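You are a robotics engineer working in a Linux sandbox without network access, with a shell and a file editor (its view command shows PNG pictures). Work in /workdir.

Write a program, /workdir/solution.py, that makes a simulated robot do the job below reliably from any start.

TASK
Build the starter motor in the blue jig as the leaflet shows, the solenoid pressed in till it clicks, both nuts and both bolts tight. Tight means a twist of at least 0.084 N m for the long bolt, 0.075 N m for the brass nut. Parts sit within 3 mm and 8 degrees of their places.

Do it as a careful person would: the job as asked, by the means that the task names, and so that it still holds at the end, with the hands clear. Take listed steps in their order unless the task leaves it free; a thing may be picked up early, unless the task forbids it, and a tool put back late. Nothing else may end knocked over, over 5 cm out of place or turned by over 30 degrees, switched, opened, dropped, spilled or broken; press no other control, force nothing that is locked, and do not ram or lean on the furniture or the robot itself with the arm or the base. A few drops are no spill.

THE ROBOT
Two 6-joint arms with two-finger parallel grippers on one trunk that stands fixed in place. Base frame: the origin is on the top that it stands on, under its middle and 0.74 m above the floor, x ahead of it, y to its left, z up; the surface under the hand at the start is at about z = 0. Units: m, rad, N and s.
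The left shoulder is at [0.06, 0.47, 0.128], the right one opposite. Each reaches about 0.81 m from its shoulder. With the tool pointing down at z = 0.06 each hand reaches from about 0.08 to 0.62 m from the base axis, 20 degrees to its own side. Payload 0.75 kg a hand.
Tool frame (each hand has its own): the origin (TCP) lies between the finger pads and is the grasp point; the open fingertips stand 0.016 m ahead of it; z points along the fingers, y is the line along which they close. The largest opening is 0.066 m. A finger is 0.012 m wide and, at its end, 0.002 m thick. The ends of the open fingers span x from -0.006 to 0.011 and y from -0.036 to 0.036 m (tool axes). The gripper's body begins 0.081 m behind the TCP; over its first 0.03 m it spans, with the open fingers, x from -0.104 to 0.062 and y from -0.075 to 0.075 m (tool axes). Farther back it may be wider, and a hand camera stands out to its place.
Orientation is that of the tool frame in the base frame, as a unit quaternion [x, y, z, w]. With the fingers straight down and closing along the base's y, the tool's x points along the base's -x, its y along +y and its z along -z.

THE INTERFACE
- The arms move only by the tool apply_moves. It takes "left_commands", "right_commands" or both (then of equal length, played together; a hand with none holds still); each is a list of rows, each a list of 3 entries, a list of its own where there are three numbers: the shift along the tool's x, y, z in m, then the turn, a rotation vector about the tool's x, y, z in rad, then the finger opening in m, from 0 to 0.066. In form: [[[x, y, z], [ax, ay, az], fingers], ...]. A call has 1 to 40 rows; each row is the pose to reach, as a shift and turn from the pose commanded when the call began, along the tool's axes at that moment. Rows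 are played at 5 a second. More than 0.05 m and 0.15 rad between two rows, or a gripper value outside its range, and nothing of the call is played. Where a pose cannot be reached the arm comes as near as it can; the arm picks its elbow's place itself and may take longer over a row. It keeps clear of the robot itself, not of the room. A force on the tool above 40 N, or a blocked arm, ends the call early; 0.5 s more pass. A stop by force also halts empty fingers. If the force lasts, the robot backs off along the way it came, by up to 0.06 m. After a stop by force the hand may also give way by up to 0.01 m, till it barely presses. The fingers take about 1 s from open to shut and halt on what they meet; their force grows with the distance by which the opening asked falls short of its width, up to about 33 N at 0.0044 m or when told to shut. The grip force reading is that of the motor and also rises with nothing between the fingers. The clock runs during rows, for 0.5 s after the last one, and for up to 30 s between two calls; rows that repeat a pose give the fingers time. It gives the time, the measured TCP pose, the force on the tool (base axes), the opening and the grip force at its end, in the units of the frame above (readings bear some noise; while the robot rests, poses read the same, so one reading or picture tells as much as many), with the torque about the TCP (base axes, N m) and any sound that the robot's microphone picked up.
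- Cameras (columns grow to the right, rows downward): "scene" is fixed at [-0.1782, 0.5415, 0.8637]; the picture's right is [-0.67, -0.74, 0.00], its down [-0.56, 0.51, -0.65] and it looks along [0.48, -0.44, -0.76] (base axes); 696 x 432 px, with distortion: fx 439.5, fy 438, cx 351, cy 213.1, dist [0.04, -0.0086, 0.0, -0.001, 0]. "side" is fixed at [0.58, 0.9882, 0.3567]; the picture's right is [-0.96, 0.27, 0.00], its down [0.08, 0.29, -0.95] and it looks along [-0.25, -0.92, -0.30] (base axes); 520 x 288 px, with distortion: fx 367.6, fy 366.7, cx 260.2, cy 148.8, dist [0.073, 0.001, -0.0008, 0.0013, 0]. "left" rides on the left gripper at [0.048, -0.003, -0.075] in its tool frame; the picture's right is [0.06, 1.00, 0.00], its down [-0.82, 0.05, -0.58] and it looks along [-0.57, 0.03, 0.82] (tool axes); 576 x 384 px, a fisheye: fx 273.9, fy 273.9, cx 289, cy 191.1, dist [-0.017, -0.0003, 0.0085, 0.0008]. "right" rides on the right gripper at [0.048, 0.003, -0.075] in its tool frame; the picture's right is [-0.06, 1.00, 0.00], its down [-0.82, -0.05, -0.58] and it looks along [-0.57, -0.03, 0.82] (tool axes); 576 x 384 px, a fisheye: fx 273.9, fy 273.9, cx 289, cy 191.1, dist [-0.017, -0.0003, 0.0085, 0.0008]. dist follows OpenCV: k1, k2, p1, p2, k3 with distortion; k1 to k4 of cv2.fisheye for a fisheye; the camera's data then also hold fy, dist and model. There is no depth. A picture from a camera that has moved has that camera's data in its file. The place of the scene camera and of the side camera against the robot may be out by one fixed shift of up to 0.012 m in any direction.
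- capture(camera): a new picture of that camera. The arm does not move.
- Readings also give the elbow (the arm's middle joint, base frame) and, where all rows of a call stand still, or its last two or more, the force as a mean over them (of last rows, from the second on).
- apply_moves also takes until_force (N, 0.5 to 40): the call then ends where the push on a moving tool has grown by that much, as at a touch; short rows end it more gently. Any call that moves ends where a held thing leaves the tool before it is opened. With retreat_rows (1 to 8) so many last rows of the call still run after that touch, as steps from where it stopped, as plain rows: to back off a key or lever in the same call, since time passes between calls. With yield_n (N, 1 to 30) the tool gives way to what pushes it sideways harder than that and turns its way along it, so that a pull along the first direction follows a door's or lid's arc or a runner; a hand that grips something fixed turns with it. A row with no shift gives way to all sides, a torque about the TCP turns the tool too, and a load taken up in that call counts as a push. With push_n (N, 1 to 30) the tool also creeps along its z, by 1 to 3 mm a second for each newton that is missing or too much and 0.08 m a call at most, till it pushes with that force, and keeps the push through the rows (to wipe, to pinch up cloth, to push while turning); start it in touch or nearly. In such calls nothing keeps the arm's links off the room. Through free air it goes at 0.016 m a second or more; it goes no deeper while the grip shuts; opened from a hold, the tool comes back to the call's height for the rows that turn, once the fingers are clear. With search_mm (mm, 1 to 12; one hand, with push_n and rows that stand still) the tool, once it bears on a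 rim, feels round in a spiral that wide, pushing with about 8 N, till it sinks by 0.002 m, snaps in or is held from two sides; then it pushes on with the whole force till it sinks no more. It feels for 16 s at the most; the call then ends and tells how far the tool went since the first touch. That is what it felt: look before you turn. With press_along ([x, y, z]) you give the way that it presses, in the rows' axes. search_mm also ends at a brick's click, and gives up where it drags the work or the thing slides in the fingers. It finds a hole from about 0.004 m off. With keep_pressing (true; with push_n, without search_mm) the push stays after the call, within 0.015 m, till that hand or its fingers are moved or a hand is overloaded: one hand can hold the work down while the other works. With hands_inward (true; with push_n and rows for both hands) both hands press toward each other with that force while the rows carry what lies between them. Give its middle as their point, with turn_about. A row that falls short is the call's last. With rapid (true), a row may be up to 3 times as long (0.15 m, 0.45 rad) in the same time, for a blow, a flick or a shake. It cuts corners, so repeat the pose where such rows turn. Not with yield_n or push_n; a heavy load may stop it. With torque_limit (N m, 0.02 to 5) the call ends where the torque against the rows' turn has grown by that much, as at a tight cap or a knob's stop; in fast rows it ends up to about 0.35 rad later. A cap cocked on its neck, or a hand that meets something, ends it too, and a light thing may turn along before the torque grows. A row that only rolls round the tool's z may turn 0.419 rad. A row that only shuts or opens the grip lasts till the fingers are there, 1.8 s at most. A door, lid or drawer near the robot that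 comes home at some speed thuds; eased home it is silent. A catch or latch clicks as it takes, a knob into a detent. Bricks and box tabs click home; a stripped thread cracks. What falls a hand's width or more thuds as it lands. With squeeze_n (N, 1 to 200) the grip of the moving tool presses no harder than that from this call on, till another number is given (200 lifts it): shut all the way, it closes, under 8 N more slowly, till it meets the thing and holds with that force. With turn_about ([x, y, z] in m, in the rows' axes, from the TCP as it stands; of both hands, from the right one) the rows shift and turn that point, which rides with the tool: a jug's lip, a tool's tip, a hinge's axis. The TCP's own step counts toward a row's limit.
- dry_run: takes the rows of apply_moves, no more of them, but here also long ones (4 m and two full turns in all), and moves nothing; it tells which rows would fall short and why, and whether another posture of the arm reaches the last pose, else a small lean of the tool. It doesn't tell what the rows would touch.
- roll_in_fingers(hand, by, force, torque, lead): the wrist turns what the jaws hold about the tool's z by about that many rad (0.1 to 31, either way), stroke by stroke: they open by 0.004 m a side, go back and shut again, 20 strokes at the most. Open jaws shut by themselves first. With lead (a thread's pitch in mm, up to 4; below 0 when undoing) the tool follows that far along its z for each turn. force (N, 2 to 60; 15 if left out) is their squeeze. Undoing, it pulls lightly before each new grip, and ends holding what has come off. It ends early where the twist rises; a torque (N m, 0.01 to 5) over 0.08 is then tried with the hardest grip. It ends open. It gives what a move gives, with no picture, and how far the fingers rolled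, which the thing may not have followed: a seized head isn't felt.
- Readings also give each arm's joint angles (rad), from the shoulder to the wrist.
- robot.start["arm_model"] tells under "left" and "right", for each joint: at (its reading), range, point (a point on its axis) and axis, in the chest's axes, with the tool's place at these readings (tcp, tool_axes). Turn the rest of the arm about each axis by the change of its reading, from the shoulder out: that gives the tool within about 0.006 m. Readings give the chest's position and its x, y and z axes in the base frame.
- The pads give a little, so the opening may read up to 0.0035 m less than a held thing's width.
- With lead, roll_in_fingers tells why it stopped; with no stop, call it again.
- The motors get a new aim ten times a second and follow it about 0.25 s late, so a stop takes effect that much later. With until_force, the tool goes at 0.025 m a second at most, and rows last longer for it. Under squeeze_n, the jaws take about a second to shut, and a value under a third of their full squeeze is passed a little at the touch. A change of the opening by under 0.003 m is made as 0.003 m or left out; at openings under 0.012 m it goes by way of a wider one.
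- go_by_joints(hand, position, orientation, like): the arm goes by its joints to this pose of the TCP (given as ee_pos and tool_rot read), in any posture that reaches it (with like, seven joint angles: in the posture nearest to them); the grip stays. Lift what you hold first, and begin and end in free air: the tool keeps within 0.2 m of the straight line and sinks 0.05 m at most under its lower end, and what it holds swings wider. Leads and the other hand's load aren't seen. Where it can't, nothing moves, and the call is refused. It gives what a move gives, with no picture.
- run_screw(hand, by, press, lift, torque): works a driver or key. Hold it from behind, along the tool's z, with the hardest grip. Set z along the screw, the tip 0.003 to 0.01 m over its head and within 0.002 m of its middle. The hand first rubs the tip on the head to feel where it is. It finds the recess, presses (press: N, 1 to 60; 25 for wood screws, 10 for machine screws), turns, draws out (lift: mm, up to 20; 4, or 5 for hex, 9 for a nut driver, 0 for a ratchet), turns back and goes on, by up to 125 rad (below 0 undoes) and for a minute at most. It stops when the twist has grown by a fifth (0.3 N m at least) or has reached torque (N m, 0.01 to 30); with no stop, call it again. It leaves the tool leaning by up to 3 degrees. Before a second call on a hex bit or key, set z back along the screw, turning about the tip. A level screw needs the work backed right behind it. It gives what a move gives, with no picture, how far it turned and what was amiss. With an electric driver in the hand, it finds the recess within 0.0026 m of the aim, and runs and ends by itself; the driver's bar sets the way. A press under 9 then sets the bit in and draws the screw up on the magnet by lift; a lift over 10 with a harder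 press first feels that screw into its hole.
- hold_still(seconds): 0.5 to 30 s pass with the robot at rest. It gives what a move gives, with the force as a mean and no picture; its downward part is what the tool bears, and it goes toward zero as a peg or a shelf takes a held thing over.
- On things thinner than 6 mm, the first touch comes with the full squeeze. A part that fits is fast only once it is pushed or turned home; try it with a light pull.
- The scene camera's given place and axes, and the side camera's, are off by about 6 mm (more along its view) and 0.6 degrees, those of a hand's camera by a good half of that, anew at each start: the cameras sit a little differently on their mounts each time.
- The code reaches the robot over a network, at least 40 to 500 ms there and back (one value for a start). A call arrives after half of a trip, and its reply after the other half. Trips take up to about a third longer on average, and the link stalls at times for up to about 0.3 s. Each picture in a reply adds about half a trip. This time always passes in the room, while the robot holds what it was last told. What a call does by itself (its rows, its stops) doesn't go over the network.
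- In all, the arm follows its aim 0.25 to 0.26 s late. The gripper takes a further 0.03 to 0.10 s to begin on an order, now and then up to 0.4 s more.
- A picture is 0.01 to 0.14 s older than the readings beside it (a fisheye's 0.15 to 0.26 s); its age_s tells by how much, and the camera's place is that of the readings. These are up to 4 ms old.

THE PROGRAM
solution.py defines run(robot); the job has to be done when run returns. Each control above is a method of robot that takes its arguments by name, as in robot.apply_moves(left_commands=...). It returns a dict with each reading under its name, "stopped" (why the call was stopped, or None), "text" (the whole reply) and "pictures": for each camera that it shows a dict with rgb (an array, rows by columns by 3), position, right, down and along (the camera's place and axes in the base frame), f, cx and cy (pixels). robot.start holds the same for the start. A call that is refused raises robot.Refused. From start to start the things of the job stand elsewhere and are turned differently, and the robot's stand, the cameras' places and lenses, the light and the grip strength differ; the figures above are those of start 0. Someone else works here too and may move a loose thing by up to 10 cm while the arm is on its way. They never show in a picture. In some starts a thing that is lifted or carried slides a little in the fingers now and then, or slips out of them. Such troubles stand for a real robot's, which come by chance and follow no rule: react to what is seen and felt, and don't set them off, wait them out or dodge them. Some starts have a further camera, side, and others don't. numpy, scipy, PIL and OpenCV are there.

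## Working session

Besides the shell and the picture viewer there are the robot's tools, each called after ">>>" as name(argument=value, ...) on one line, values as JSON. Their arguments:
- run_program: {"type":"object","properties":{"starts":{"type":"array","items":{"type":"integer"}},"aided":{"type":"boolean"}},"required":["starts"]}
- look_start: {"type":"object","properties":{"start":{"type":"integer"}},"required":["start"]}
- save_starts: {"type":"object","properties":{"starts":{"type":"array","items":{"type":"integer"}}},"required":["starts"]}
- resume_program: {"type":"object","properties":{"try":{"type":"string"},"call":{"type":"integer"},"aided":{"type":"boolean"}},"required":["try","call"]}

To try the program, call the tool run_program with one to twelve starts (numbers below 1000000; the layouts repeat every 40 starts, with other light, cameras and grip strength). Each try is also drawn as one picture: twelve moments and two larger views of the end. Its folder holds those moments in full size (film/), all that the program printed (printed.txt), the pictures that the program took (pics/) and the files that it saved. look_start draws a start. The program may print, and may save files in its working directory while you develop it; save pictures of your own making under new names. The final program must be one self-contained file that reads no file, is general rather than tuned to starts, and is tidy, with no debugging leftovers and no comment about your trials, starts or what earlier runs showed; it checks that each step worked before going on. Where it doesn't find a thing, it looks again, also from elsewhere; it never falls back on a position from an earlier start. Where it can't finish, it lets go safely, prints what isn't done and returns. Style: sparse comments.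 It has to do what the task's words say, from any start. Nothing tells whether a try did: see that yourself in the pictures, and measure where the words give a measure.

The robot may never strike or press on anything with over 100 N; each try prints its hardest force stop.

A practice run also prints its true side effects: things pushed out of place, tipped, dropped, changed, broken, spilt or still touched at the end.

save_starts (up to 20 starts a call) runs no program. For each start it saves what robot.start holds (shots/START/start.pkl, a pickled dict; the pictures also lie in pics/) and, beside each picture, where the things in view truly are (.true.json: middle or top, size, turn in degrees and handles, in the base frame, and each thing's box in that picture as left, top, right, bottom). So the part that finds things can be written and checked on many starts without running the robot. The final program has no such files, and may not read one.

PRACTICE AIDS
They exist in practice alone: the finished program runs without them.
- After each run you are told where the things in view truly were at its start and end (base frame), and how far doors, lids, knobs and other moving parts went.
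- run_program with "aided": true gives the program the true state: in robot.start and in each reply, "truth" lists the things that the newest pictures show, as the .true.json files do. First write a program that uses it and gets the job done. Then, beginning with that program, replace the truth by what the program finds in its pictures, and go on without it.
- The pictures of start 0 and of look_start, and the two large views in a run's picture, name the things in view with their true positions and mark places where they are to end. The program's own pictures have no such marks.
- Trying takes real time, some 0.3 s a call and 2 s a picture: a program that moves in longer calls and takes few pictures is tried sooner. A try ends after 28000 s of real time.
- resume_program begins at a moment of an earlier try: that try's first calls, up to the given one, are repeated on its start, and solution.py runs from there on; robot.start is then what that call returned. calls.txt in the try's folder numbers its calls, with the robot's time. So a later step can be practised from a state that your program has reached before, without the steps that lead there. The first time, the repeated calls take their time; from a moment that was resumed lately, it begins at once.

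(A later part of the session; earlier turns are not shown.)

```bash
cd /workdir; cat src/i_skills.py
```

```text
# ---------------------------------------------------------------- handling parts

class Fitter:
    def __init__(self, room):
        self.room = room

    def study(self, views, subjects=None, socket=None):
        """Fits the hands, the motor's play on the jig, the subjects' guesses and the part that is to be entered."""
        room, subjects, jig = self.room, subjects or {}, self.room.named('jig')[0]
        built = [t for t in room.things if t.seated and t not in subjects]
        motor = Guess(np.eye(4), (0.0005, 0.0005, 0.0001), (0.001, 0.001, 0.005), jig.middle)
        own = {t: Guess(t.T, (0.0004, 0.0004, 0.0002), (0.004, 0.004, 0.05)) for t in built if t is socket and t.name != 'nose'}
        chains = {t: [motor, own.get(t, t.T)] for t in built if not t.covered} | subjects
        sights = sights_of(room, views, [jig, *chains], chains)
        for view in views:
            hunt([s for s in sights if s.view is view and s.thing not in subjects], view.tool)
        guesses = [*own.values(), *(chain[-1] for chain in subjects.values())]
        for guess in [*own.values(), *(link for chain in subjects.values() for link in chain * len(chain))]:
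            hunt(sights, guess)
        fit(sights, [motor, *guesses, *(view.tool for view in views)], (2.5, 2, 1.5, 1, 0.7))
        for t in built:
            t.T = motor.T @ (own[t].T if t in own else t.T)
        log('  study', *[f'{v.arm.name[0]}{tw(v.tool.prior @ inv(v.tool.prior) @ twist(v.tool.moved()))[:3]} {agreement([s for s in sights if s.thing not in subjects], None, v):.2f}' for v in views], 'motor', (apply(motor.T, jig.middle) - jig.middle)[:2] / MM, *[tw(twist(g.moved()))[[0, 1, 5]] for g in own.values()])
        for view in views:
            if view.q is view.arm.q:
                view.arm.correct(view.tool.T)
        return sights

    def watch(self, arm, target, postures, way, anew=False):
        """Brings the other hand's camera to where it sees the target, looking along this way or against it."""
        room, watcher = self.room, self.room.other(arm)
        q, frames = viewpoints(watcher, target, [0.15, 0.18, 0.21, 0.26], [15, 30, 45, 60], 0.15)
        balls = np.concatenate([room.balls(arm, posture) for posture in postures])
        score = (3 if anew else 1.5) * np.abs(frames[:, :3, 2] @ unit(way * [1, 1, 0])) - np.abs(frames[:, 2, 2] + 0.5)
        score += np.minimum(slack(q) / 0.2, 1) - 8 * np.linalg.norm(frames[:, :3, 3] - target, axis=1)
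        score += 0.4 * (not anew) * (np.abs(q - watcher.q).max(1) < 0.25) - 0.1 * np.abs(q - watcher.q).max(1)
        for aside in (-0.004, 0, 0.004):
            eyes, hidden = frames[:, :3, 3], np.zeros(len(q), bool)
            spots = target + aside * unit(np.cross(frames[:, :3, 2], EZ)) + 0.008 * unit(eyes - target)
            for thing in room.things:
                if thing.seated and not thing.covered:
                    hidden |= thing.shape.hides(apply(inv(thing.T), spots), apply(inv(thing.T), eyes))
            score -= (1 if aside else 3) * hidden
        if watcher.opening < OPEN:
            watcher.set_fingers(OPEN)
        if not room.visit(watcher, q[np.argsort(-score)], balls):
            room.make_way(arm, postures)

    def locate(self, arm, thing, doubt):
        """Fits a loose thing in the hand's camera; tells how far it is from where it was thought to be."""
        view, twirl = View(arm), 0.3 if thing.name in THREADS else 0.04 + 15 * doubt
        guess = Guess(thing.T, (doubt, doubt, 0.001), (0.02, 0.02, twirl), thing.shape.middle)
        sights = sights_of(self.room, [view], [thing], {thing: [guess]})
        hunt(sights, guess)
        fit(sights, [guess, view.tool], (3, 2, 1.5, 1, 0.7))
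        log('locate', thing.name, (apply(guess.T, thing.shape.middle) - thing.middle) / MM, tw(guess.T @ inv(thing.T))[3:], 'tool', tw(inv(arm.tool) @ view.tool.T), agreement(sights))
        if agreement(sights) < 0.33:
            thing.lost = True
            raise Trouble(f"the {thing.name} isn't where it was")
        thing.T = guess.T
        arm.correct(view.tool.T)
        return guess.moved()

    def take(self, arm, thing, grasp, width, height, spare):
        room, grasp = self.room, inv(thing.T) @ shift(z=height) @ thing.T @ grasp
        arm.forget()
        before = arm.solve(thing.T @ grasp @ shift(z=-BACK))
        room.make_way(arm, [before, arm.solve(thing.T @ grasp)])
        arm.set_fingers(width + spare)
        room.travel(arm, before)
        turned = norm(self.locate(arm, thing, 0.005)[3:]) > 0.2
        if turned and not has_room(room, arm, thing.T @ grasp, width, [(0, spare, 0)]):
            raise Trouble(f'the {thing.name} is turned otherwise than it seemed')
        arm.go(thing.T @ grasp @ shift(z=-0.028), 0.08, 0.0015)
        self.locate(arm, thing, 0.0015)
        for height in (0, 0.0015, 0.003):
            arm.go(shift(z=height) @ thing.T @ grasp, 0.04, 0.001)
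            log('at grasp', tw(inv(thing.T @ grasp) @ arm.tool), arm.force)
            if norm((arm.tool - thing.T @ grasp)[:3, 3]) > 0.004 + height:
                break
            for opening in (width + 0.003, width - 0.001):
                if 0.012 < opening < arm.opening - 0.003:
                    arm.set_fingers(opening)
            arm.set_fingers(0)
            log('gap', arm.gap / MM, width / MM, arm.squeeze, tw(inv(thing.T @ grasp) @ arm.tool))
            if arm.gap < width + 0.004:
                break
            arm.set_fingers(width + spare)
        if arm.opening or abs(arm.gap - width) > 0.004 or arm.gap < 0.0008:
            arm.set_fingers(width + spare)
            arm.go(arm.tool @ shift(z=-BACK), 0.08)
            raise Trouble(f'the fingers missed the {thing.name}')
        if thing.name in THREADS and arm.gap < THREADS[thing.name].flats + 0.0006:
            grasp = rz(-wrap(heading(grasp[:3, 1]) - np.pi / 2, np.pi / 3)) @ grasp
        above = shift(z=room.lift(thing)) @ arm.tool
        arm.hold(thing, inv(grasp), width, PARTS[thing.name].weight)
        arm.go(above, 0.06)
        self.look_held(arm)

    def fit_grip(self, arm, view, grip, place, angle):
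        """Fits the held part in one view, within these spreads; gives its agreement there and the grip."""
        guess = Guess(grip, place, angle, apply(inv(grip), (PAD, 0, 0.01)))
        sights = sights_of(self.room, [view], [arm.held], {arm.held: [view.tool if view.arm is arm else arm.tool, guess]})
        for _ in range(1 + (np.max(place) > 0.003)):
            hunt(sights, guess)
        fit(sights, [guess], (2.5, 2, 1.5, 1, 0.7))
        return agreement(sights), guess.T

    def follow_slide(self, own, *others):
        """Takes up a new grip where the views plainly show that the part has slid; gives the best fit near the grip."""
        arm, swing = own.arm, 0.015 + 0.012 * own.arm.load
        near, grip = self.fit_grip(arm, own, arm.grip, (0.0015, 0.0006, 0.0015), (0.01, swing, 0.03))
        far, slid = self.fit_grip(arm, own, arm.grip, (0.006, 0.0006, 0.006), (0.01, min(4 * swing, 0.25), 0.12))
        gain = far - near
        for view in others * (gain > 0.06):
            gain += self.fit_grip(arm, view, slid, 0.002, 0.015)[0] - self.fit_grip(arm, view, grip, 0.002, 0.015)[0]
        log('held', arm.held.name, tw(inv(arm.grip) @ grip), near, far, gain, tw(inv(arm.grip) @ slid) if far > near + 0.03 else '')
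        if gain > (0.2 if arm.held.shape.rough else 0.12):
            arm.grip = grip = slid
        return grip

    def look_held(self, arm):
        arm.grip = self.follow_slide(View(arm))

    def look_across(self, arm):
        """A view of the held part's foot from the other hand, at right angles to its last one."""
        watcher = self.room.other(arm)
        self.watch(arm, arm.foot, [arm.q], np.cross((watcher.tool @ watcher.mount)[:3, 2], EZ), True)
        return View(watcher)

    def look_over(self, arm, seat, around=False):
        """Fits the held part against the work, from two sides or, if asked or if those don't do, from three."""
        views, thing = [View(arm), View(self.room.other(arm))], arm.held
        self.follow_slide(*views)
        while True:
            if around:
                views.append(self.look_across(arm))
            grip = Guess(arm.grip, 0.001, 0.03, apply(inv(arm.grip), (PAD, 0, 0.01)))
            sights = self.study(views, {thing: [views[0].tool, grip]}, seat.socket)
            log('over', thing.name, tw(inv(arm.grip) @ grip.T), *[agreement(sights, thing, v) for v in views], dev_true(self.room, thing, arm.tool @ grip.T))
            arm.grip = grip.T
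            if around or np.linalg.eigvalsh(views[0].tool.spread[:3, :3])[-1] < 0.0015 ** 2:
                return
            around = True

    def look_through(self, arm, seat, around):
        """Fits a bolt that hangs through the cover: the head by its edges, the foot by the thread's shine."""
        views, bolt, middle = [View(arm), View(self.room.other(arm))], arm.held, shape_of('head').middle
        if around:
            views.append(self.look_across(arm))
        grip = Guess(shift(y=-apply(arm.grip, middle)[1]) @ arm.grip, (0.001, 0.0003, 0.001), 0.008, middle)
        bolt.shape = shape_of('head')
        sights = self.study(views, {bolt: [views[0].tool, grip]}, seat.socket)
        bolt.shape, arm.grip = shape_of('bolt'), grip.T
        for _ in range(2):
            rows = np.array([thread_offset(view, arm.part, seat.on.T[:3, 3]) for view in views[1:]])
            x, y = np.linalg.solve(rows[:, :2].T @ rows[:, :2] + 0.03 * np.eye(2), rows[:, 2] @ rows[:, :2])
            arm.grip = arm.grip @ pose(middle) @ turn(np.array([y, -x, 0]) / 0.12) @ pose(-middle)
        log('over', bolt.name, tw(inv(grip.prior) @ arm.grip), *[agreement(sights, bolt, v) for v in views], dev_true(self.room, bolt, arm.part), 'head', apply(arm.grip, middle) / MM)

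    def lower(self, arm, path, height):
        """Lowers the held part along a path in light steps, pressing at its end; tells how far above the height it stays."""
        floor, stride = path(height)[2, 3], 0.009
        while True:
            left = arm.foot[2] - floor
            goal = max(0, left - left / np.ceil(max(left, 0.001) / stride))
            arm.go(path(height + goal) @ inv(arm.grip), 0.04, free=False)
            log('  lower', goal / MM, (arm.part - path(height + goal))[:3, 3] / MM, arm.force, arm.gap / MM)
            caught, stride = arm.foot[2] - floor > goal + 0.0035, 0.012
            if caught or goal < 1e-4:
                break
        if height == 0 and goal < 1e-4:
            arm.go(path(-0.005) @ inv(arm.grip), 0.04, free=False)
            log('  pressed', (arm.part - path(0))[:3, 3] / MM, arm.force, arm.gap / MM)
        return arm.foot[2] - floor

    def line_up(self, arm, seat, height, around=False):
        through = seat.name == 'bolt' and height < 0.08
        for _ in range(3):
            (self.look_through if through else self.look_over)(arm, seat, around or seat.name == 'bolt')
            miss, around = untwist(inv(seat.at(height)) @ arm.part), False
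            log('  gate', miss[:3] / MM, miss[3:] / DEG)
            arm.hover(seat.at(height))
            if max(norm(miss[:2]) / 0.0025, norm(miss[3:5]) / 0.03) < (0.6 if through and height < 0.02 else 1):
                break

    def feed(self, arm, seat, height, slop):
        """Lowers the part to this height; where it catches, lifts it a little and tries the likeliest other spot."""
        def path(z):
            return pose(aside[:3]) @ seat.at(z) @ turn(aside[3:])

        rng, aside, probing = self.room.rng, np.zeros(6), seat.name == 'bolt' and not height
        spots = rng.normal(0, 0.0008, (300, 2))
        near = np.exp(-np.linalg.norm(spots[:, None] - spots, axis=-1) ** 2 / 0.0006 ** 2)
        chance, caught = np.ones(len(spots)), np.inf
        for attempt in range(12):
            above = self.lower(arm, path, height - 0.0007 * probing)
            if probing:
                self.look_through(arm, seat, False)
                above = arm.foot[2] - seat.at(0)[2, 3]
                log('  gauge', above / MM)
            if above < slop:
                return
            seat.catches += 1
            if probing and attempt == 5:
                return
            if above < caught - 0.003:
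                chance[:], caught = 1, above
            log('  caught', above / MM, aside[:2] / MM)
            chance *= 1 - 0.7 * np.exp(-np.linalg.norm(spots - aside[:2], axis=1) ** 2 / 0.0007 ** 2)
            clear = height + above + 0.004
            arm.go(path(clear + 0.001) @ inv(arm.grip), 0.03, free=False)
            if attempt % 3 == 0 or seat.name == 'bolt':
                self.line_up(arm, seat, clear, around=attempt > 0)
            if attempt:
                aside = np.r_[spots[(near @ chance).argmax()], 0, rng.normal(0, 0.005, 3) * (not probing)]
                arm.hover(path(clear))
        raise Trouble(f"the {arm.held.name} doesn't go in")

    def insert(self, arm, seat, height, spare):
        postures = [arm.solve(seat.at(z) @ inv(arm.grip)) for z in (height, seat.gates[0])]
        across, watched, planned = arm.frames(postures[0])[-1][:3, 1], seat.gates[0], arm.grip
        watcher, spot = self.room.other(arm), seat.at(watched - 0.004)[:3, 3]
        self.watch(arm, spot, [arm.q, *postures], across)
        post = watcher.q
        self.room.travel(arm, arm.solve(seat.at(watched + HOVER) @ inv(arm.grip)))
        if np.abs(watcher.q - post).max() > 0.1:
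            self.watch(arm, spot, [arm.q, *postures], across)
        self.line_up(arm, seat, watched + HOVER / 2)
        for gate, below in zip(seat.gates, [*seat.gates[1:], height]):
            arm.hover(seat.at(gate), 0.002)
            if gate < watched - 0.05:
                self.watch(arm, seat.at(gate - 0.004)[:3, 3], postures, across)
            self.line_up(arm, seat, gate)
            slid = norm(untwist(arm.grip @ inv(planned)) * [1, 1, 1, 0.04, 0.04, 0.04]) > 0.005
            if slid and not has_room(self.room, arm, seat.at(0) @ inv(arm.grip), arm.width, [(height, spare, 0)]):
                raise Trouble(f'the {seat.name} has slid too far in the fingers')
            self.feed(arm, seat, below, 0.0035 if below > height else seat.slop)
        log('down', tw(inv(seat.at(0)) @ arm.part))
        self.let_go(arm, spare)

    def withdraw(self, arm):
        """Lifts the held part out of whatever it is in."""
        arm.held.T = arm.part
        if (rise := self.room.lift(arm.held)) > LIFT or arm.foot[2] < 0.3:
            with contextlib.suppress(Trouble):
                arm.go(shift(z=rise) @ arm.tool, 0.05)

    def set_down(self, arm, plan):
        room, thing = self.room, arm.held
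        for _ in range(3):
            goal, (height, spare) = plan.goal_on_bench(arm)
            above = arm.solve(shift(z=LIFT) @ goal @ inv(arm.grip))
            room.make_way(arm, [above, arm.solve(goal @ inv(arm.grip))])
            room.travel(arm, above)
            self.look_held(arm)
            if np.isfinite(reachable(arm, goal @ inv(arm.grip), 0.01)):
                break
        arm.go(shift(z=0.012) @ goal @ inv(arm.grip), 0.05, 0.002)
        self.lower(arm, lambda z: shift(z=z) @ goal, height)
        self.let_go(arm, spare)
        thing.T = shift(*(thing.T - goal)[:2, 3]) @ goal
        self.locate(arm, thing, 0.003)
        thing.examined = True

    def let_go(self, arm, spare):
        arm.load = 0.0
        arm.go(arm.tool, 0.03, free=False)
        arm.release()
        arm.set_fingers(arm.width + spare)
        arm.go(arm.tool @ shift(z=-BACK), 0.08)

    def inspect(self, thing, seat):
        """Tells whether a part sits in its seat; where it seems not to, both cameras look again from elsewhere."""
        return self.judge(thing, seat) or self.look_into(thing, seat)

    def judge(self, thing, seat):
        """Fits the part in its seat, and proud of it or askew; tells whether it sits in its seat."""
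        views, fits = [View(arm) for arm in self.room.arms], []
        guess = Guess(seat.at(0), (0.001, 0.001, 0.0012), (0.015, 0.015, 0.04), thing.shape.middle)
        sights = self.study(views, {thing: [guess]})
        seen, thing.T = agreement(sights, thing), guess.T
        for height, lean in [(0.003, 0.05)] + [(0.006, 0.15), (0.015, 0.15), (0.03, 0.15)] * (seen < 0.45):
            higher = Thing(thing.name, seat.at(height))
            thing.lost, sights = True, settle(self.room, views, higher, 0.003, 0.2, lean)
            fits.append((credit(sights), higher.T))
        better, T = max(fits, key=lambda entry: entry[0])
        if better > max(seen + 0.12, 0.4):
            seen, thing.T = better, T
        miss = untwist(inv(seat.at(0)) @ thing.T)
        log('inspect', thing.name, tw(twist(miss)), seen, better)
        askew = norm(miss[3:5]) > 0.09 or PARTS[thing.name].keyed and abs(miss[5]) > 0.1
        aside = min(norm(apply(twist(miss), z * EZ)[:2]) for z in (0, thing.shape.high[2]))
        thing.lost, thing.examined = seen < 0.27, True
        level = -0.004 < miss[2] < (0.002 if thing.name == 'bolt' else 0.003)
        thing.seated = level and aside < 0.003 - min(miss[2], 0) and not askew and not thing.lost
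        if thing.seated:
            thing.T = seat.at(0) @ twist(np.r_[np.clip(miss[:3] / 2, -0.001, 0.001), 0, 0, miss[5]])
        return thing.seated

    def look_into(self, thing, seat):
        """Looks from two sides whether a part is in its seat."""
        target = seat.at(0.01)[:3, 3] + thing.shape.middle[2] * EZ
        for arm in self.room.arms:
            view_of(self.room, arm, target, (0.2, 0.25), (45, 60), unit((0, -arm.side, -1.2)))
        last = thing.T
        if not self.judge(thing, seat) and thing.lost:
            thing.T = last
        return thing.seated

    @contextlib.contextmanager
    def touching(self, arm, spot, turns, costs):
        """Rests the shut fingertips on the spot, in the best of these orientations, and takes them away afterwards."""
        ends = apply(turns, [(PAD - PAD_HALF, 0, TIP), (PAD + PAD_HALF, 0, TIP)])
        share = 0.5 + 0.5 * np.tanh((ends[:, 0, 2:] - ends[:, 1, 2:]) / 0.001)
        tools = turns.copy()
        tools[:, :3, 3] = spot - ends[:, 0] - share * (ends[:, 1] - ends[:, 0])
        arm.forget()
        score = rate(self.room, arm, tools, np.zeros(len(tools)), 0.02, [(0.004, 0, 0)])[0] - costs
        if not np.isfinite(score.max()):
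            raise Trouble(f"the {arm.name} hand can't get to where it has to press")
        tool = tools[score.argmax()]
        self.room.make_way(arm, arm.solve(np.array([tool, tool @ shift(z=-BACK)])))
        arm.set_fingers(0.03)
        self.room.travel(arm, arm.solve(tool @ shift(z=-BACK)))
        self.study([View(arm)])
        arm.go(tool @ shift(z=-0.04), 0.06, 0.0015)
        self.study([View(arm)])
        arm.set_fingers(0)
        try:
            arm.go(shift(z=0.003) @ tool, 0.04, 0.0012)
            log('poise', score.max(), tw(inv(tool) @ arm.tool))
            if norm((arm.tool - tool)[:2, 3]) > 0.003:
                raise Trouble(f'the {arm.name} fingers met something on their way')
            arm.go(shift(z=-0.003) @ tool, 0.03, free=False)
            yield arm.q
        finally:
            arm.press(arm.q, 0)
            arm.go(shift(z=0.015) @ tool @ shift(z=-0.04), 0.06, 0.006)

    def click_in(self, solenoid, nose):
        """One hand holds the nose down by its flange, so that it can't tip while the other presses."""
        (left, right), level = self.room.arms, pose(axes=nose.T[:3, :3])
        slants = [(a, t, r) for a in range(-30, 31, 15) for t in (35, 45, 55) for r in (90, 270)]
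        turns = np.array([level @ rz(a * DEG) @ ry(-t * DEG) @ rz(r * DEG) @ DOWN for a, t, r in slants])
        with self.touching(left, apply(nose.T, (-0.0425, 0, 0.0192)), turns, 0) as holding:
            left.press(holding, 12)
            log('  hold', left.force, tw(inv(left.frames(holding)[-1]) @ left.tool))
            slants = [(a, t, r) for t in (0, 10, 20, 30) for a in range(0, 360 if t else 1, 30) for r in range(0, 360, 90)]
            turns = np.array([level @ turn(t * DEG * np.r_[polar(1, a), 0]) @ rz(r * DEG) @ DOWN for a, t, r in slants])
            with self.touching(right, apply(solenoid.T, (-0.003, 0, 0.0758)), turns, np.array(slants)[:, 1] / 50) as pushing:
                for force in (14, 20, 24, 28, 32, 36):
                    if not self.room.latched:
                        right.press(pushing, force)
                        log('  push', force, right.force, (right.tool - right.frames(pushing)[-1]) @ (0, 0, TIP, 1) / MM)
```

```bash
cd /workdir; cat src/l_job.py src/j_screws.py
```

```text
# ---------------------------------------------------------------- the job

def seats():
    """The leaflet's steps."""
    return [
        Seat('nose', 'jig', (0, 0, 42.9), [19]),
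        Seat('pinion', 'nose', (0, 0, -22.8), [97], drop=24),
        Seat('ring', 'nose', (0, 0, 55.6), [17], hides=['pinion']),
        Seat('carrier', 'nose', (0, 0, -1.1), [88, 66], drop=24),
        *[Seat('planet', 'carrier', (*pin, 64.7), [21], drop=9) for pin in PLANET_PINS],
        Seat('bearing', 'nose', (0, 0, 77.6), [9], slop=1.5, hides=['carrier', 'planet']),
        Seat('armature', 'nose', (0, 0, 63.6), [31]),
        Seat('barrel', 'nose', (0, 0, 67.6), [122, 26], hides=['ring', 'bearing']),
        Seat('plunger', 'nose', (*SIDE_BORE, 41.2), [31], drop=12),
        Seat('solenoid', 'nose', (*SIDE_BORE, 62), [31, 11], hides=['plunger']),
        Seat('brushes', 'nose', (0, 0, 157.6), [36, 20]),
        Seat('nut', 'solenoid', (*STUDS[0], 89.8), [14], drop=9),
        Seat('nut', 'solenoid', (*STUDS[1], 87), [16.8], drop=9),
        Seat('cover', 'nose', (0, 0, 157.4), [33, 15], hides=['armature']),
        *[Seat('bolt', 'nose', (*ear, 63.9), [123, 45, 7], slop=2.2, through='cover') for ear in EARS]]


class Job:
    def __init__(self, robot):
        self.room, self.todo = Room(robot), []
        self.fitter = Fitter(self.room)
        *parts, one, other = seats()
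        self.catch = next(seat for seat in parts if seat.name == 'solenoid')
        for seat in parts:
            after = {'solenoid': ['click'], 'nut': ['tighten']}.get(seat.name, [])
            self.todo += [(action, seat) for action in ['place', *after]]
        self.todo += [('place', one), ('place', other), ('snug', other), ('tighten', one), ('tighten', other)]

    def work(self):
        if not self.room.things:
            survey(self.room, ['rack', 'pad', 'stand', *(seat.name for seat in seats())])
        while self.todo:
            action, seat = self.todo[0]
            checkpoint(self, action + ' ' + seat.name)
            getattr(self, action)(seat)
            self.todo.pop(0)
            self.mend()

    def mend(self):
        """Presses the solenoid in again if it was heard to pop out."""
        if not self.room.latched and ('click', self.catch) not in self.todo:
            self.click(self.catch)

    def loose(self, seat):
        """The part to take next; it is looked for if it has got lost, and elsewhere if it can't be taken where it seems to be."""
        things = [t for t in self.room.named(seat.name) if not t.seated]
        thing = min(things, key=lambda t: (not t.lost, norm(t.middle - seat.on.middle)))
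        thing.tries += 1
        shunned = [thing.middle] * (thing.tries == 5)
        thing.lost |= bool(shunned)
        if thing.lost and norm((thing.middle - seat.at(0)[:3, 3])[:2]) < 0.04:
            self.fitter.look_into(thing, seat)
        for way, spots in zip(WAYS_OF_LOOKING, (shunned, [])):
            if thing.lost:
                search(self.room, thing, way, spots)
        return thing

    def carry(self, thing, seat, failed):
        """Takes a part to its seat or, where it has to be taken anew for that, to a free spot on the bench."""
        fitter = self.fitter
        examine(self.room, thing)
        plan = Plan(self.room, thing, seat)
        arm, k, way, direct = plan.pick(failed)
        failed.append((arm, k))
        fitter.take(arm, thing, plan.part.tools[k], plan.part.widths[k], *way)
        for _ in range(2 * direct):
            arm.forget()
            if way := plan.way_in(arm):
                try:
                    fitter.insert(arm, seat, *way)
                    fitter.inspect(thing, seat)
                    return
                except Trouble as trouble:
                    log('TROUBLE in insert', trouble)
                    if not arm.held:
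                        raise
                    fitter.withdraw(arm)
        fitter.set_down(arm, Plan(self.room, thing, seat) if direct else plan)
        failed.clear()

    def empty_hands(self, seat):
        for arm in self.room.arms:
            if arm.held:
                self.fitter.withdraw(arm)
                self.fitter.set_down(arm, Plan(self.room, arm.held, seat))

    def place(self, seat):
        seat.find_in(self.room)
        if seat is self.catch:
            self.room.sounds.clear()
        failed, reason = [], "it didn't stay there"
        for _ in range(12):
            try:
                self.empty_hands(seat)
                if seat.catches > 45:
                    break
                thing = self.loose(seat)
                if thing.lost:
                    reason = "it wasn't found"
                    break
                if not thing.seated:
                    self.carry(thing, seat, failed)
                if thing.seated:
                    seat.thing, seat.screwing = thing, None
                    for other in self.room.things:
                        other.covered |= other.name in seat.hides
                    return
            except Trouble as trouble:
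                reason = trouble
                log('TROUBLE', trouble)
                dev_trouble(self)
        raise Trouble(f"the {seat.name} couldn't be put in its place: {reason}")

    def click(self, seat):
        for attempt in range(5):
            if self.room.latched:
                seat.thing.T = shift(z=seat.at(-0.0012)[2, 3] - seat.thing.T[2, 3]) @ seat.thing.T
                return
            if attempt and not self.fitter.look_into(seat.thing, seat):
                self.place(seat)
            with contextlib.suppress(Trouble):
                self.fitter.click_in(seat.thing, seat.on)
        if not self.room.latched:
            raise Trouble("the solenoid didn't click")

    def snug(self, seat):
        """Leaves a bolt just short of home, so that the cover stays level while the other one is tightened."""
        self.tighten(seat, 0.0018)

    def tighten(self, seat, short=0.0):
        """Runs a screw home; one that is gone, or whose thread hasn't caught, is put on anew."""
        reason = "it didn't come tight"
        for _ in range(16):
            screwing = seat.screwing = seat.screwing or Screwing(self.fitter, seat)
            try:
                if screwing.run(short):
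                    return
            except Trouble as trouble:
                reason = trouble
                log('TROUBLE', trouble)
                dev_trouble(self)
            if screwing.misses > 4 or screwing.left <= -ENGAGED:
                if screwing.misses <= 4 and screwing.higher < 0.003:
                    break
                seat.thing.seated, seat.thing.lost, seat.thing.T = False, True, seat.at(0)
                self.place(seat)
        raise Trouble(f"a {seat.name} didn't run home: {reason}")

    def clear_away(self):
        """Sets down what is still held and takes both hands away."""
        for _ in range(2):
            with contextlib.suppress(Trouble):
                if self.todo:
                    self.empty_hands(self.todo[0][1])
        for arm in self.room.arms:
            with contextlib.suppress(Trouble):
                if arm.held:
                    self.fitter.lower(arm, lambda z, T=arm.part: shift(z=z - T[2, 3]) @ T, 0)
                    self.fitter.let_go(arm, 0.01)
                self.room.rise(arm)
            with contextlib.suppress(Trouble):
                self.room.park(arm)


def run(robot):
    job = Job(robot)
    try:
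        job.work()
        print('The starter motor is built.')
    except Trouble as trouble:
        print(f'Stopped: {trouble}. Not done:', ', '.join(f'{action} {seat.name}' for action, seat in job.todo))
    finally:
        job.clear_away()


# ---------------------------------------------------------------- nuts and bolts

class Thread:
    """A screw's pitch, the fingers' gap on its flats and on its flange, and the height for the fingertips, in mm."""

    def __init__(self, *sizes):
        self.pitch, self.flats, self.flange, self.hold = np.array(sizes) * MM


THREADS = {'nut': Thread(1.25, 12.3, 16.4, 4), 'bolt': Thread(0.8, 9.5, 12.9, 128.4)}
ENGAGED, LOOSE = 0.007, 0.0195
TWIST = 0.12


class Screwing:
    """Runs a screw down and tightens it with strokes of the wrist, telling its height by counting the turns."""

    def __init__(self, fitter, seat):
        self.fitter, self.room, self.screw, self.seat = fitter, fitter.room, seat.thing, seat
        self.thread, self.arm, self.slant = THREADS[seat.name], None, None
        self.left, self.higher, self.stalls, self.misses = ENGAGED, 0.0, 0, 0

    @property
    def height(self):
        return max(self.left, 0) + self.higher

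    @property
    def place(self):
        return shift(*self.seat.at(-ENGAGED)[:3, 3]) @ shift(z=self.height)

    def posture(self, arm, slant, back=0.0):
        """Joint angles that put the wrist's axis through the screw's flats."""
        flats = self.place @ shift(z=self.thread.hold + 0.002)
        return arm.solve(flats @ slant @ shift(z=0.002 - TIP - back - arm.tip[2, 3]) @ arm.tip)

    def window(self, arm, slant):
        """The best span for the wrist, one that keeps the fingers free and near level: its merit and both ends."""
        angles = np.linspace(-2.9, 2.9, 59)
        q = np.c_[np.tile(self.posture(arm, slant, 0.003)[:5], (len(angles), 1)), angles]
        free = np.min([self.room.clearance(arm, q, gap, 0.003, [self.screw], np.zeros((0, 4)))
                       for gap in (self.thread.flange, LOOSE)], 0)
        rocking = np.abs(arm.frames(q)[-1][:, 2, 1])
        merit = np.minimum(np.minimum(free / 0.003, (0.33 - rocking) / 0.12), 1)
        return max((merit[i:j + 1].min() + 0.25 * np.log(j - i) - 0.003 * abs(angles[i] - arm.q[5]), angles[i], angles[j])
                   for i in range(len(angles)) for j in range(i + 6, min(i + 47, len(angles))))

    def choose_hand(self):
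        """Takes the hand and the slant that have the best window with the least lean and a bent elbow."""
        tilts, ways = (a.ravel() for a in np.meshgrid(np.arange(0, 33, 2) * DEG, AZIMUTHS * DEG, indexing='ij'))
        slants, options = spin(2, ways) @ spin(1, tilts) @ spin(2, -ways) @ DOWN, []
        for arm in self.room.arms:
            arm.forget()
            q = np.array([self.posture(arm, slants, back) for back in (0, 0.015)]) * [1, 1, 1, 1, 1, 0]
            score = np.where(slack(q).min(0) > 0.02, -tilts - 2 * np.maximum(0.9 - q[0, :, 2], 0) ** 2, -np.inf)
            for _ in range(5):
                k = score.argmax()
                if np.isfinite(score[k]):
                    options.append((score[k] + 0.3 * self.window(arm, shift(z=-self.height) @ slants[k])[0], arm, slants[k]))
                score[slants[:, :3, 2] @ slants[k, :3, 2] > np.cos(4.5 * DEG)] = -np.inf
        if not options:
            raise Trouble(f'neither hand can turn the {self.screw.name}')
        _, self.arm, self.slant = max(options, key=lambda option: option[0])
        log('driver', self.arm.name, lean_of(self.slant @ DOWN) / DEG, self.posture(self.arm, self.slant)[2], np.array(self.window(self.arm, self.slant)) * [10, 57, 57])

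    def look(self):
        """Finds where the hand stands to the motor."""
        guess = Guess(self.place @ rz(heading(self.screw.T[:3, 0])), (0.0003, 0.0003, 0.002), (0.003, 0.003, 0.3))
        sights = self.fitter.study([View(self.arm)], {self.screw: [guess]}, self.seat.socket)
        log('  look', self.left / MM, self.higher / MM, tw(inv(self.place) @ guess.T)[:3], agreement(sights, self.screw), dev_screw(self.screw))
        self.screw.T = self.place @ rz(heading(guess.T[:3, 0]))
        if agreement(sights) < 0.25:
            self.arm.forget()
            raise Trouble("the motor isn't where it was")

    def centre(self):
        arm = self.arm
        for _ in range(6):
            q = np.r_[self.posture(arm, self.slant)[:5], arm.q[5]]
            miss = (arm.frames(q)[-1] - arm.tool)[:3, 3]
            log('  centre', miss / MM)
            if norm(miss * [1, 1, 0.7]) < 0.001:
                break
            arm.follow([q], 0.03)

    def feel(self):
        """The fingers' gap tells whether they hold the flats, or are too low or too high for that."""
        gap, thread = self.arm.gap, self.thread
        if gap < thread.flats - 0.0012:
            self.higher, self.misses = max(self.higher - 0.0012, -0.0015 - max(self.left, 0)), self.misses + 1
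            raise Trouble(f'the fingers came off the {self.screw.name}')
        if gap > thread.flange + 0.002:
            raise Trouble(f'the fingers met something beside the {self.screw.name}')
        self.misses, self.higher = 0, self.higher + 0.0004 if gap > thread.flange - 0.0009 else 0.96 * self.higher

    def open_fingers(self):
        for _ in range(2):
            if self.arm.gap < LOOSE - 0.0015 or self.arm.opening < LOOSE:
                self.arm.relax(LOOSE, squeeze_n=200)

    def twist_home(self, last):
        """Turns on slowly with the hardest grip; tells whether the twist stopped that twice running."""
        arm, stops = self.arm, 0
        arm.set_fingers(0, squeeze_n=200)
        while stops == 1 or not stops and arm.aimed[5] < last - 0.05:
            stopped = arm.roll(min(max(last, arm.q[5] + 0.3), JOINT_HIGH[5] + 0.1), 0.04, TWIST)
            log('  tighten', bool(stopped), arm.q[5] / DEG, arm.gap / MM, arm.torque[2])
            self.feel()
            stops = stops + 1 if 'torque' in stopped else 0
        return stops == 2

    def stroke(self, short):
        """Takes the screw anew and turns it; tells whether it came tight."""
        arm, per_radian = self.arm, self.thread.pitch / (2 * np.pi)
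        _, first, last = self.window(arm, self.slant)
        if arm.roll(first, 0.4, 0.12):
            raise Trouble('the open fingers caught on something')
        self.centre()
        last = min(last, first + (self.left - short) / per_radian + 0.1) if short else last
        near = self.left - (last - first) * per_radian < 0.0008
        arm.relax(0, squeeze_n=18 if near else 10)
        log('  grip', arm.gap / MM, arm.force)
        self.feel()
        start, stopped = arm.q[5], ''
        try:
            stopped = arm.roll(last, 0.12 if near else 0.4, 0.06)
            tight = 'torque' in stopped and self.twist_home(last)
        finally:
            share = 1 if arm.gap > self.thread.flats - 0.0012 else 0.7 if stopped else 0
            self.left -= (arm.q[5] - start) * per_radian * share
        log('stroke', first / DEG, last / DEG, (arm.q[5] - start) / DEG, tight, arm.gap / MM, arm.force, self.left / MM, (arm.tool[2, 3] - TIP - self.place[2, 3] - self.thread.hold) / MM)
        self.feel()
        self.open_fingers()
        self.stalls = self.stalls + 1 if tight else 0
        return tight

    def run(self, short=0.0):
        """Tells whether the screw is home and tight, or as far short of that as asked."""
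        self.choose_hand()
        arm, room = self.arm, self.room
        over = np.r_[self.posture(arm, self.slant, 0.015)[:5], self.window(arm, self.slant)[1]]
        room.make_way(arm, [over, np.r_[over[:5], over[5] + 2], np.r_[over[:5], over[5] + 4]])
        arm.set_fingers(LOOSE + 0.004)
        room.travel(arm, over)
        self.look()
        try:
            self.centre()
            arm.set_fingers(LOOSE)
            looked = np.inf
            while self.left > (short or -ENGAGED):
                if self.left < looked - 0.002:
                    self.look()
                    looked = self.left
                if self.stroke(short):
                    if self.left > 0.002 and self.stalls < 3:
                        raise Trouble(f'the {self.screw.name} stalled early')
                    return True
            return bool(short)
        finally:
            self.open_fingers()
            arm.go(arm.tool @ shift(z=-0.025), 0.06)
            self.screw.T = self.place @ rz(heading(self.screw.T[:3, 0]))
```

```bash
cd /workdir; cat src/g_look.py; cat dev/go.sh dev/x8.py dev/off.py
```

```text
# ---------------------------------------------------------------- looking with the hands' cameras

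def fingers_at(chain, gap):
    return [(shape_of(name), [*chain, shift(y=side * gap / 2)]) for name, side in (('fingerp', 1), ('fingerm', -1))]


class View:
    """A picture from a hand's camera, with the true pose of that hand still to be fitted."""

    def __init__(self, arm, doubt=1.0):
        self.arm, self.picture = arm, arm.picture()
        self.q, self.gap = arm.q, arm.gap
        if arm.sighted is not None:
            doubt *= min(1.0, 0.35 + 2 * np.abs(arm.q - arm.sighted).max())
        self.tool = Guess(arm.tool, min(0.0022 * doubt, 0.0075), 0.012 * doubt, (0, 0, -0.03))
        self.camera = [self.tool, arm.mount]
        for shape, chain in fingers_at([inv(arm.mount)], self.gap):
            for solid in shape.solids:
                rim = apply(Sight.product(chain), np.concatenate([edge[0] for edge in solid.edges(4)]) * MM)
                rim = rim[unit(rim)[:, 2] > 0.15]
                if len(rim) > 2:
                    hull = cv2.convexHull(self.picture.pixels(rim).astype(np.int32))
                    cv2.fillConvexPoly(self.picture.blocked, hull, 1)
                    cv2.polylines(self.picture.blocked, [hull], True, 1, 7)


def screens_before(eye, solid, solids):
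    """The solids, each a shape with a chain, that may hide a part of this one."""
    def cone(shape, chain):
        ray = apply(Sight.product(chain), shape.middle) - eye
        return unit(ray), np.arcsin(min(1, shape.radius / norm(ray))), norm(ray)

    way, width, far = cone(*solid)
    found = []
    for other in solids:
        ray, spread, away = cone(*other)
        if other is not solid and way @ ray > np.cos(width + spread) and away - other[0].radius < far + solid[0].radius:
            found.append((away, other))
    return [other for _, other in sorted(found, key=lambda entry: entry[0])]


def sights_of(room, views, things, chains=None):
    """Sights of these things in these views; chains gives the poses of those being fitted."""
    chains, sights = chains or {}, []
    tools = {arm: arm.tool for arm in room.arms} | {view.arm: view.tool for view in views}
    chains = {arm.held: [tools[arm], arm.grip] for arm in room.arms if arm.held} | chains
    solids = {t: (t.shape, chains.get(t, [t.T])) for t in [*room.things, *things]
              if t in chains or not (t.covered or t.lost or t.name == 'leaflet')}
    for view in views:
        eye, other = Sight.product(view.camera), room.other(view.arm)
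        hand = [*fingers_at([tools[other]], other.gap), (shape_of('palm'), [tools[other]])]
        for thing in things:
            shape, chain = solids[thing]
            middle = apply(inv(eye) @ Sight.product(chain), shape.middle)
            if norm(middle) < 0.42 and unit(middle)[2] > 0.4 - shape.radius / norm(middle):
                screens = screens_before(eye[:3, 3], solids[thing], [*solids.values(), *hand])
                trust = 0.15 if thing is view.arm.held and shape is shape_of('bolt') else min(1, 0.2 / norm(middle)) ** 2
                sights.append(Sight(view.picture, view.camera, shape, chain, screens, trust))
                sights[-1].thing, sights[-1].view = thing, view
    return sights


def agreement(sights, thing=None, view=None):
    """The share of the expected edges that the pictures show."""
    chosen = [s for s in sights if thing in (None, s.thing) and view in (None, s.view) and len(s.k) >= 8]
    return sum(s.match() * len(s.k) for s in chosen) / max(1, sum(len(s.k) for s in chosen))


def support(sights):
    """The edges that are there, less a share of all that are expected."""
    return sum(s.trust * (s.match() - 0.3) * len(s.k) / (s.k[-1] + 1) for s in sights if len(s.k) >= 8)


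def thread_offset(view, T, inside):
    """Finds the bright thread of a bolt near T; gives the way across the view (x, y of T) and the offset, or zeros."""
    M = inv(Sight.product(view.camera)) @ T
    side = unit(np.cross(EZ, inv(M)[:3, 3]))
    u, z = np.arange(-14, 14.1, 0.25), np.r_[4.5:16:0.5, 18.5:25:0.5]
    pixels = view.picture.pixels(apply(M, (u[:, None] * side + z[:, None, None] * EZ) * MM))
    tone = np.sqrt(cv2.remap(view.picture.rgb, pixels.astype('f4'), None, cv2.INTER_CUBIC).min(-1).astype('f4'))
    slope = ndimage.gaussian_filter1d(tone, 2, order=1)
    slope = slope / (np.abs(slope) + 0.5)
    thread, shank = (rows.mean(0)[:, None] - rows.mean(0) for rows in (slope[z < 17], slope[z > 17]))
    score = thread - 0.35 * np.maximum(shank, 0) - 0.0005 * (u[:, None] + u) ** 2 - 0.06 * (u - u[:, None] - 5) ** 2
    left, right = u[list(np.unravel_index(score.argmax(), score.shape))]
    # The side that faces the inside mirrors the dark barrel, so only the other edge can be trusted.
    inward = side @ unit(apply(inv(T), inside) * [1, 1, 0])
    middle = left + 2.7 if inward > 0.5 else right - 2.7 if inward < -0.5 else (left + right) / 2
    log('  thread', middle, right - left, inward, score.max())
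    return np.r_[side[:2], middle * MM] * (score.max() > 0.3)


def viewpoints(arm, target, distances, rises, above=0.25):
    """Postures whose camera shows the target above the picture's middle, with the ways they look."""
    grid = np.meshgrid(np.arange(24) * np.pi / 12, np.array(rises) * DEG, distances, [0, np.pi])
    azimuth, rise, distance, roll = (a.ravel() for a in grid)
    frames = spin(2, azimuth) @ spin(1, np.pi / 2 + rise)
    frames[:, :3, 3] = target - distance[:, None] * frames[:, :3, 2]
    q = arm.solve(frames @ spin(2, roll - np.pi / 2) @ rx(-above) @ inv(arm.mount))
    keep = slack(q) > 0.08
    return q[keep], frames[keep]


def calibrate_mount(arm, room):
    """Fits the camera's place on the hand to the fingers that it sees."""
    mount, sights = Guess(arm.mount, 0.002, 0.005), []
    for opening in (OPEN, 0.02):
        arm.set_fingers(opening)
        picture = arm.picture()
        picture.blocked[300:] = 1
        sights += [Sight(picture, [mount], *finger) for finger in fingers_at([], arm.gap)]
    hunt(sights, mount)
    fit(sights, [mount], (2.5, 1.5, 1, 0.7))
    arm.mount = mount.T
    arm.set_fingers(OPEN)


def blue_spot(picture, camera):
    """The middle of the largest patch of the jig's blue on the bench, and its area."""
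    x, y = np.meshgrid(np.arange(0.1, 0.52, 0.004), np.arange(-0.35, 0.35, 0.004))
    points = np.stack([x, y, np.full(x.shape, 0.03)], -1)
    pixels = picture.pixels(apply(inv(camera), points))
    r, g, b = np.moveaxis(cv2.remap(picture.rgb, pixels.astype('f4'), None, cv2.INTER_LINEAR) + 4.0, -1, 0)
    blue = ndimage.binary_opening(picture.shows(pixels) & (b > 1.45 * r) & (b > 1.25 * g), iterations=2)
    patches, count = ndimage.label(ndimage.binary_closing(blue, iterations=4))
    if not count:
        return None, 0
    patch = patches == np.bincount(patches[patches > 0]).argmax()
    return points[patch].mean(0), patch.sum() * 0.004 ** 2


def find_jig(room):
    """Finds the jig in the scene camera or, failing that, from the hands."""
    for arm in (None, *room.arms, None):
        if arm:
            q, _ = viewpoints(arm, np.array([0.3, 0, 0]), [0.38], [60, 75])
            room.travel(arm, q[np.abs(q - arm.q).max(1).argmin()])
        picture = arm.picture() if arm else Picture(room.robot.capture(camera='scene')['pictures']['scene'])
        place, area = blue_spot(picture, picture.given)
        if area > 0.008:
            jig = Guess(shift(*place[:2]) @ rz(-np.pi / 2), (0.015, 0.015, 0.005), (0.005, 0.005, 0.08))
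            sights = [Sight(picture, [picture.given], shape_of('jig'), [jig])]
            hunt(sights, jig)
            fit(sights, [jig])
            if sights[0].match() > 0.25:
                return Thing('jig', shift(*jig.T[:2, 3]) @ rz(heading(jig.T[:3, 0])))
        if arm:
            room.park(arm)
    raise Trouble("the jig wasn't found")


def calibrate_arm(room, arm, jig, views):
    """Learns the arm's errors from four more views of the jig, in postures as unlike as can be."""
    q, _ = viewpoints(arm, jig.middle, [0.24, 0.3], [45, 60, 75, 88])
    q = q[(room.clearance(arm, q, OPEN, 0.04) > 0.03) & (slack(q) > 0.15)]
    tried, before = [], len(views)
    while len(views) < before + 4:
        if len(tried) == 10 or not len(q):
            raise Trouble(f"the {arm.name} camera doesn't make out the jig")
        novelty = np.linalg.norm((q[:, None] - tried) * [1, 2, 2, 1, 1, 0.4], axis=-1).min(1) if tried else -np.abs(q - arm.q).max(1)
        tried.append(q[novelty.argmax()])
        room.travel(arm, tried[-1])
        view = View(arm, 2.5 if len(views) > before else 4)
        sights = sights_of(room, [view], [jig])
        hunt(sights, view.tool, 8000)
        fit(sights, [view.tool], (6, 4, 2.5, 1.5, 1, 0.7))
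        if agreement(sights) > 0.35:
            views.append(view)
            room.learn(views)
#!/bin/bash
# go.sh RUN CALL extra-python files...
echo -e "\nRESUME=$( [ "$1" = - ] && echo None || echo "'$(ls -d /workdir/runs/$1* | head -1)/state_$2.pkl'")\n$3" > /workdir/dev/opt.py
shift 3; python3 /workdir/dev/build.py hook.py "$@" opt.py; python3 -c "import ast;ast.parse(open('/workdir/solution.py').read())"

RESUME=None; PRE=''; STOP=0; MAXTROUBLE=99; MAXTIME=3600; SKIP=True
import resource
class Halt(Exception): pass
def dev_trouble(job):
    Dev.troubles=getattr(Dev,'troubles',0)+1
    if Dev.troubles>MAXTROUBLE or Dev.simt>MAXTIME: raise Halt()
def quiet(f):
    def g(*a,**k):
        was,Dev.pics=Dev.pics,False
        try: return f(*a,**k)
        finally: Dev.pics=was
    return g
survey,recognise,find_turn=quiet(survey),quiet(recognise),quiet(find_turn)
def work(job):
    if not job.room.things: survey(job.room,['rack','pad','stand',*(seat.name for seat in seats())])
    skipped=[]
    while len(job.todo)>STOP:
        action,seat=job.todo[0]; checkpoint(job,f'{action} {seat.name} rss {resource.getrusage(0).ru_maxrss//1000}')
        try: getattr(job,action)(seat)
        except Halt: raise
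        except Exception as t:
            print('FAILED',action,seat.name,'at',Dev.calls,t); log('FAILED',action,seat.name,t)
            if not isinstance(t,Trouble): traceback.print_exc(file=sys.stdout)
            if not SKIP or seat.name in ('nose','carrier','solenoid','cover') and action=='place' or Dev.simt>MAXTIME: raise Trouble('dev')
            job.empty_hands(seat); skipped.append(seat)
            job.todo=[job.todo[0]]+[x for x in job.todo[1:] if x[1] is not seat or action!='place']
        job.todo.pop(0); job.mend()
        log('TRUTH',[(t['name'],t['centre'],t['yaw'],t['tilt']) for t in Dev.truth if NAMES[t['name']] in (seat.name,seat.socket.name)])
    checkpoint(job,'end')
def run(robot):
    robot=Proxy(robot)
    try:
        job=restore(RESUME,robot) if RESUME else Job(robot)
        room=job.room; exec(PRE)
        try: work(job); print('built',round(Dev.simt))
        except (Trouble,Halt) as t: print('stopped',t,round(Dev.simt),len(job.todo))
        if not STOP: job.clear_away()
    except Exception: traceback.print_exc(file=sys.stdout)
import sys,os,glob
sys.path.insert(0,'/workdir/dev')
exec(open('/workdir/dev/lib.py').read())
os.chdir('/workdir/tmp')
exec(open('/workdir/dev/hook.py').read())
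log=lambda *a: print(*[f'{x:.2f}' if isinstance(x,float) else x for x in a])
def load(run,call): return restore(glob.glob(f'/workdir/runs/{run}*/state_{call}.pkl')[0],None)
```

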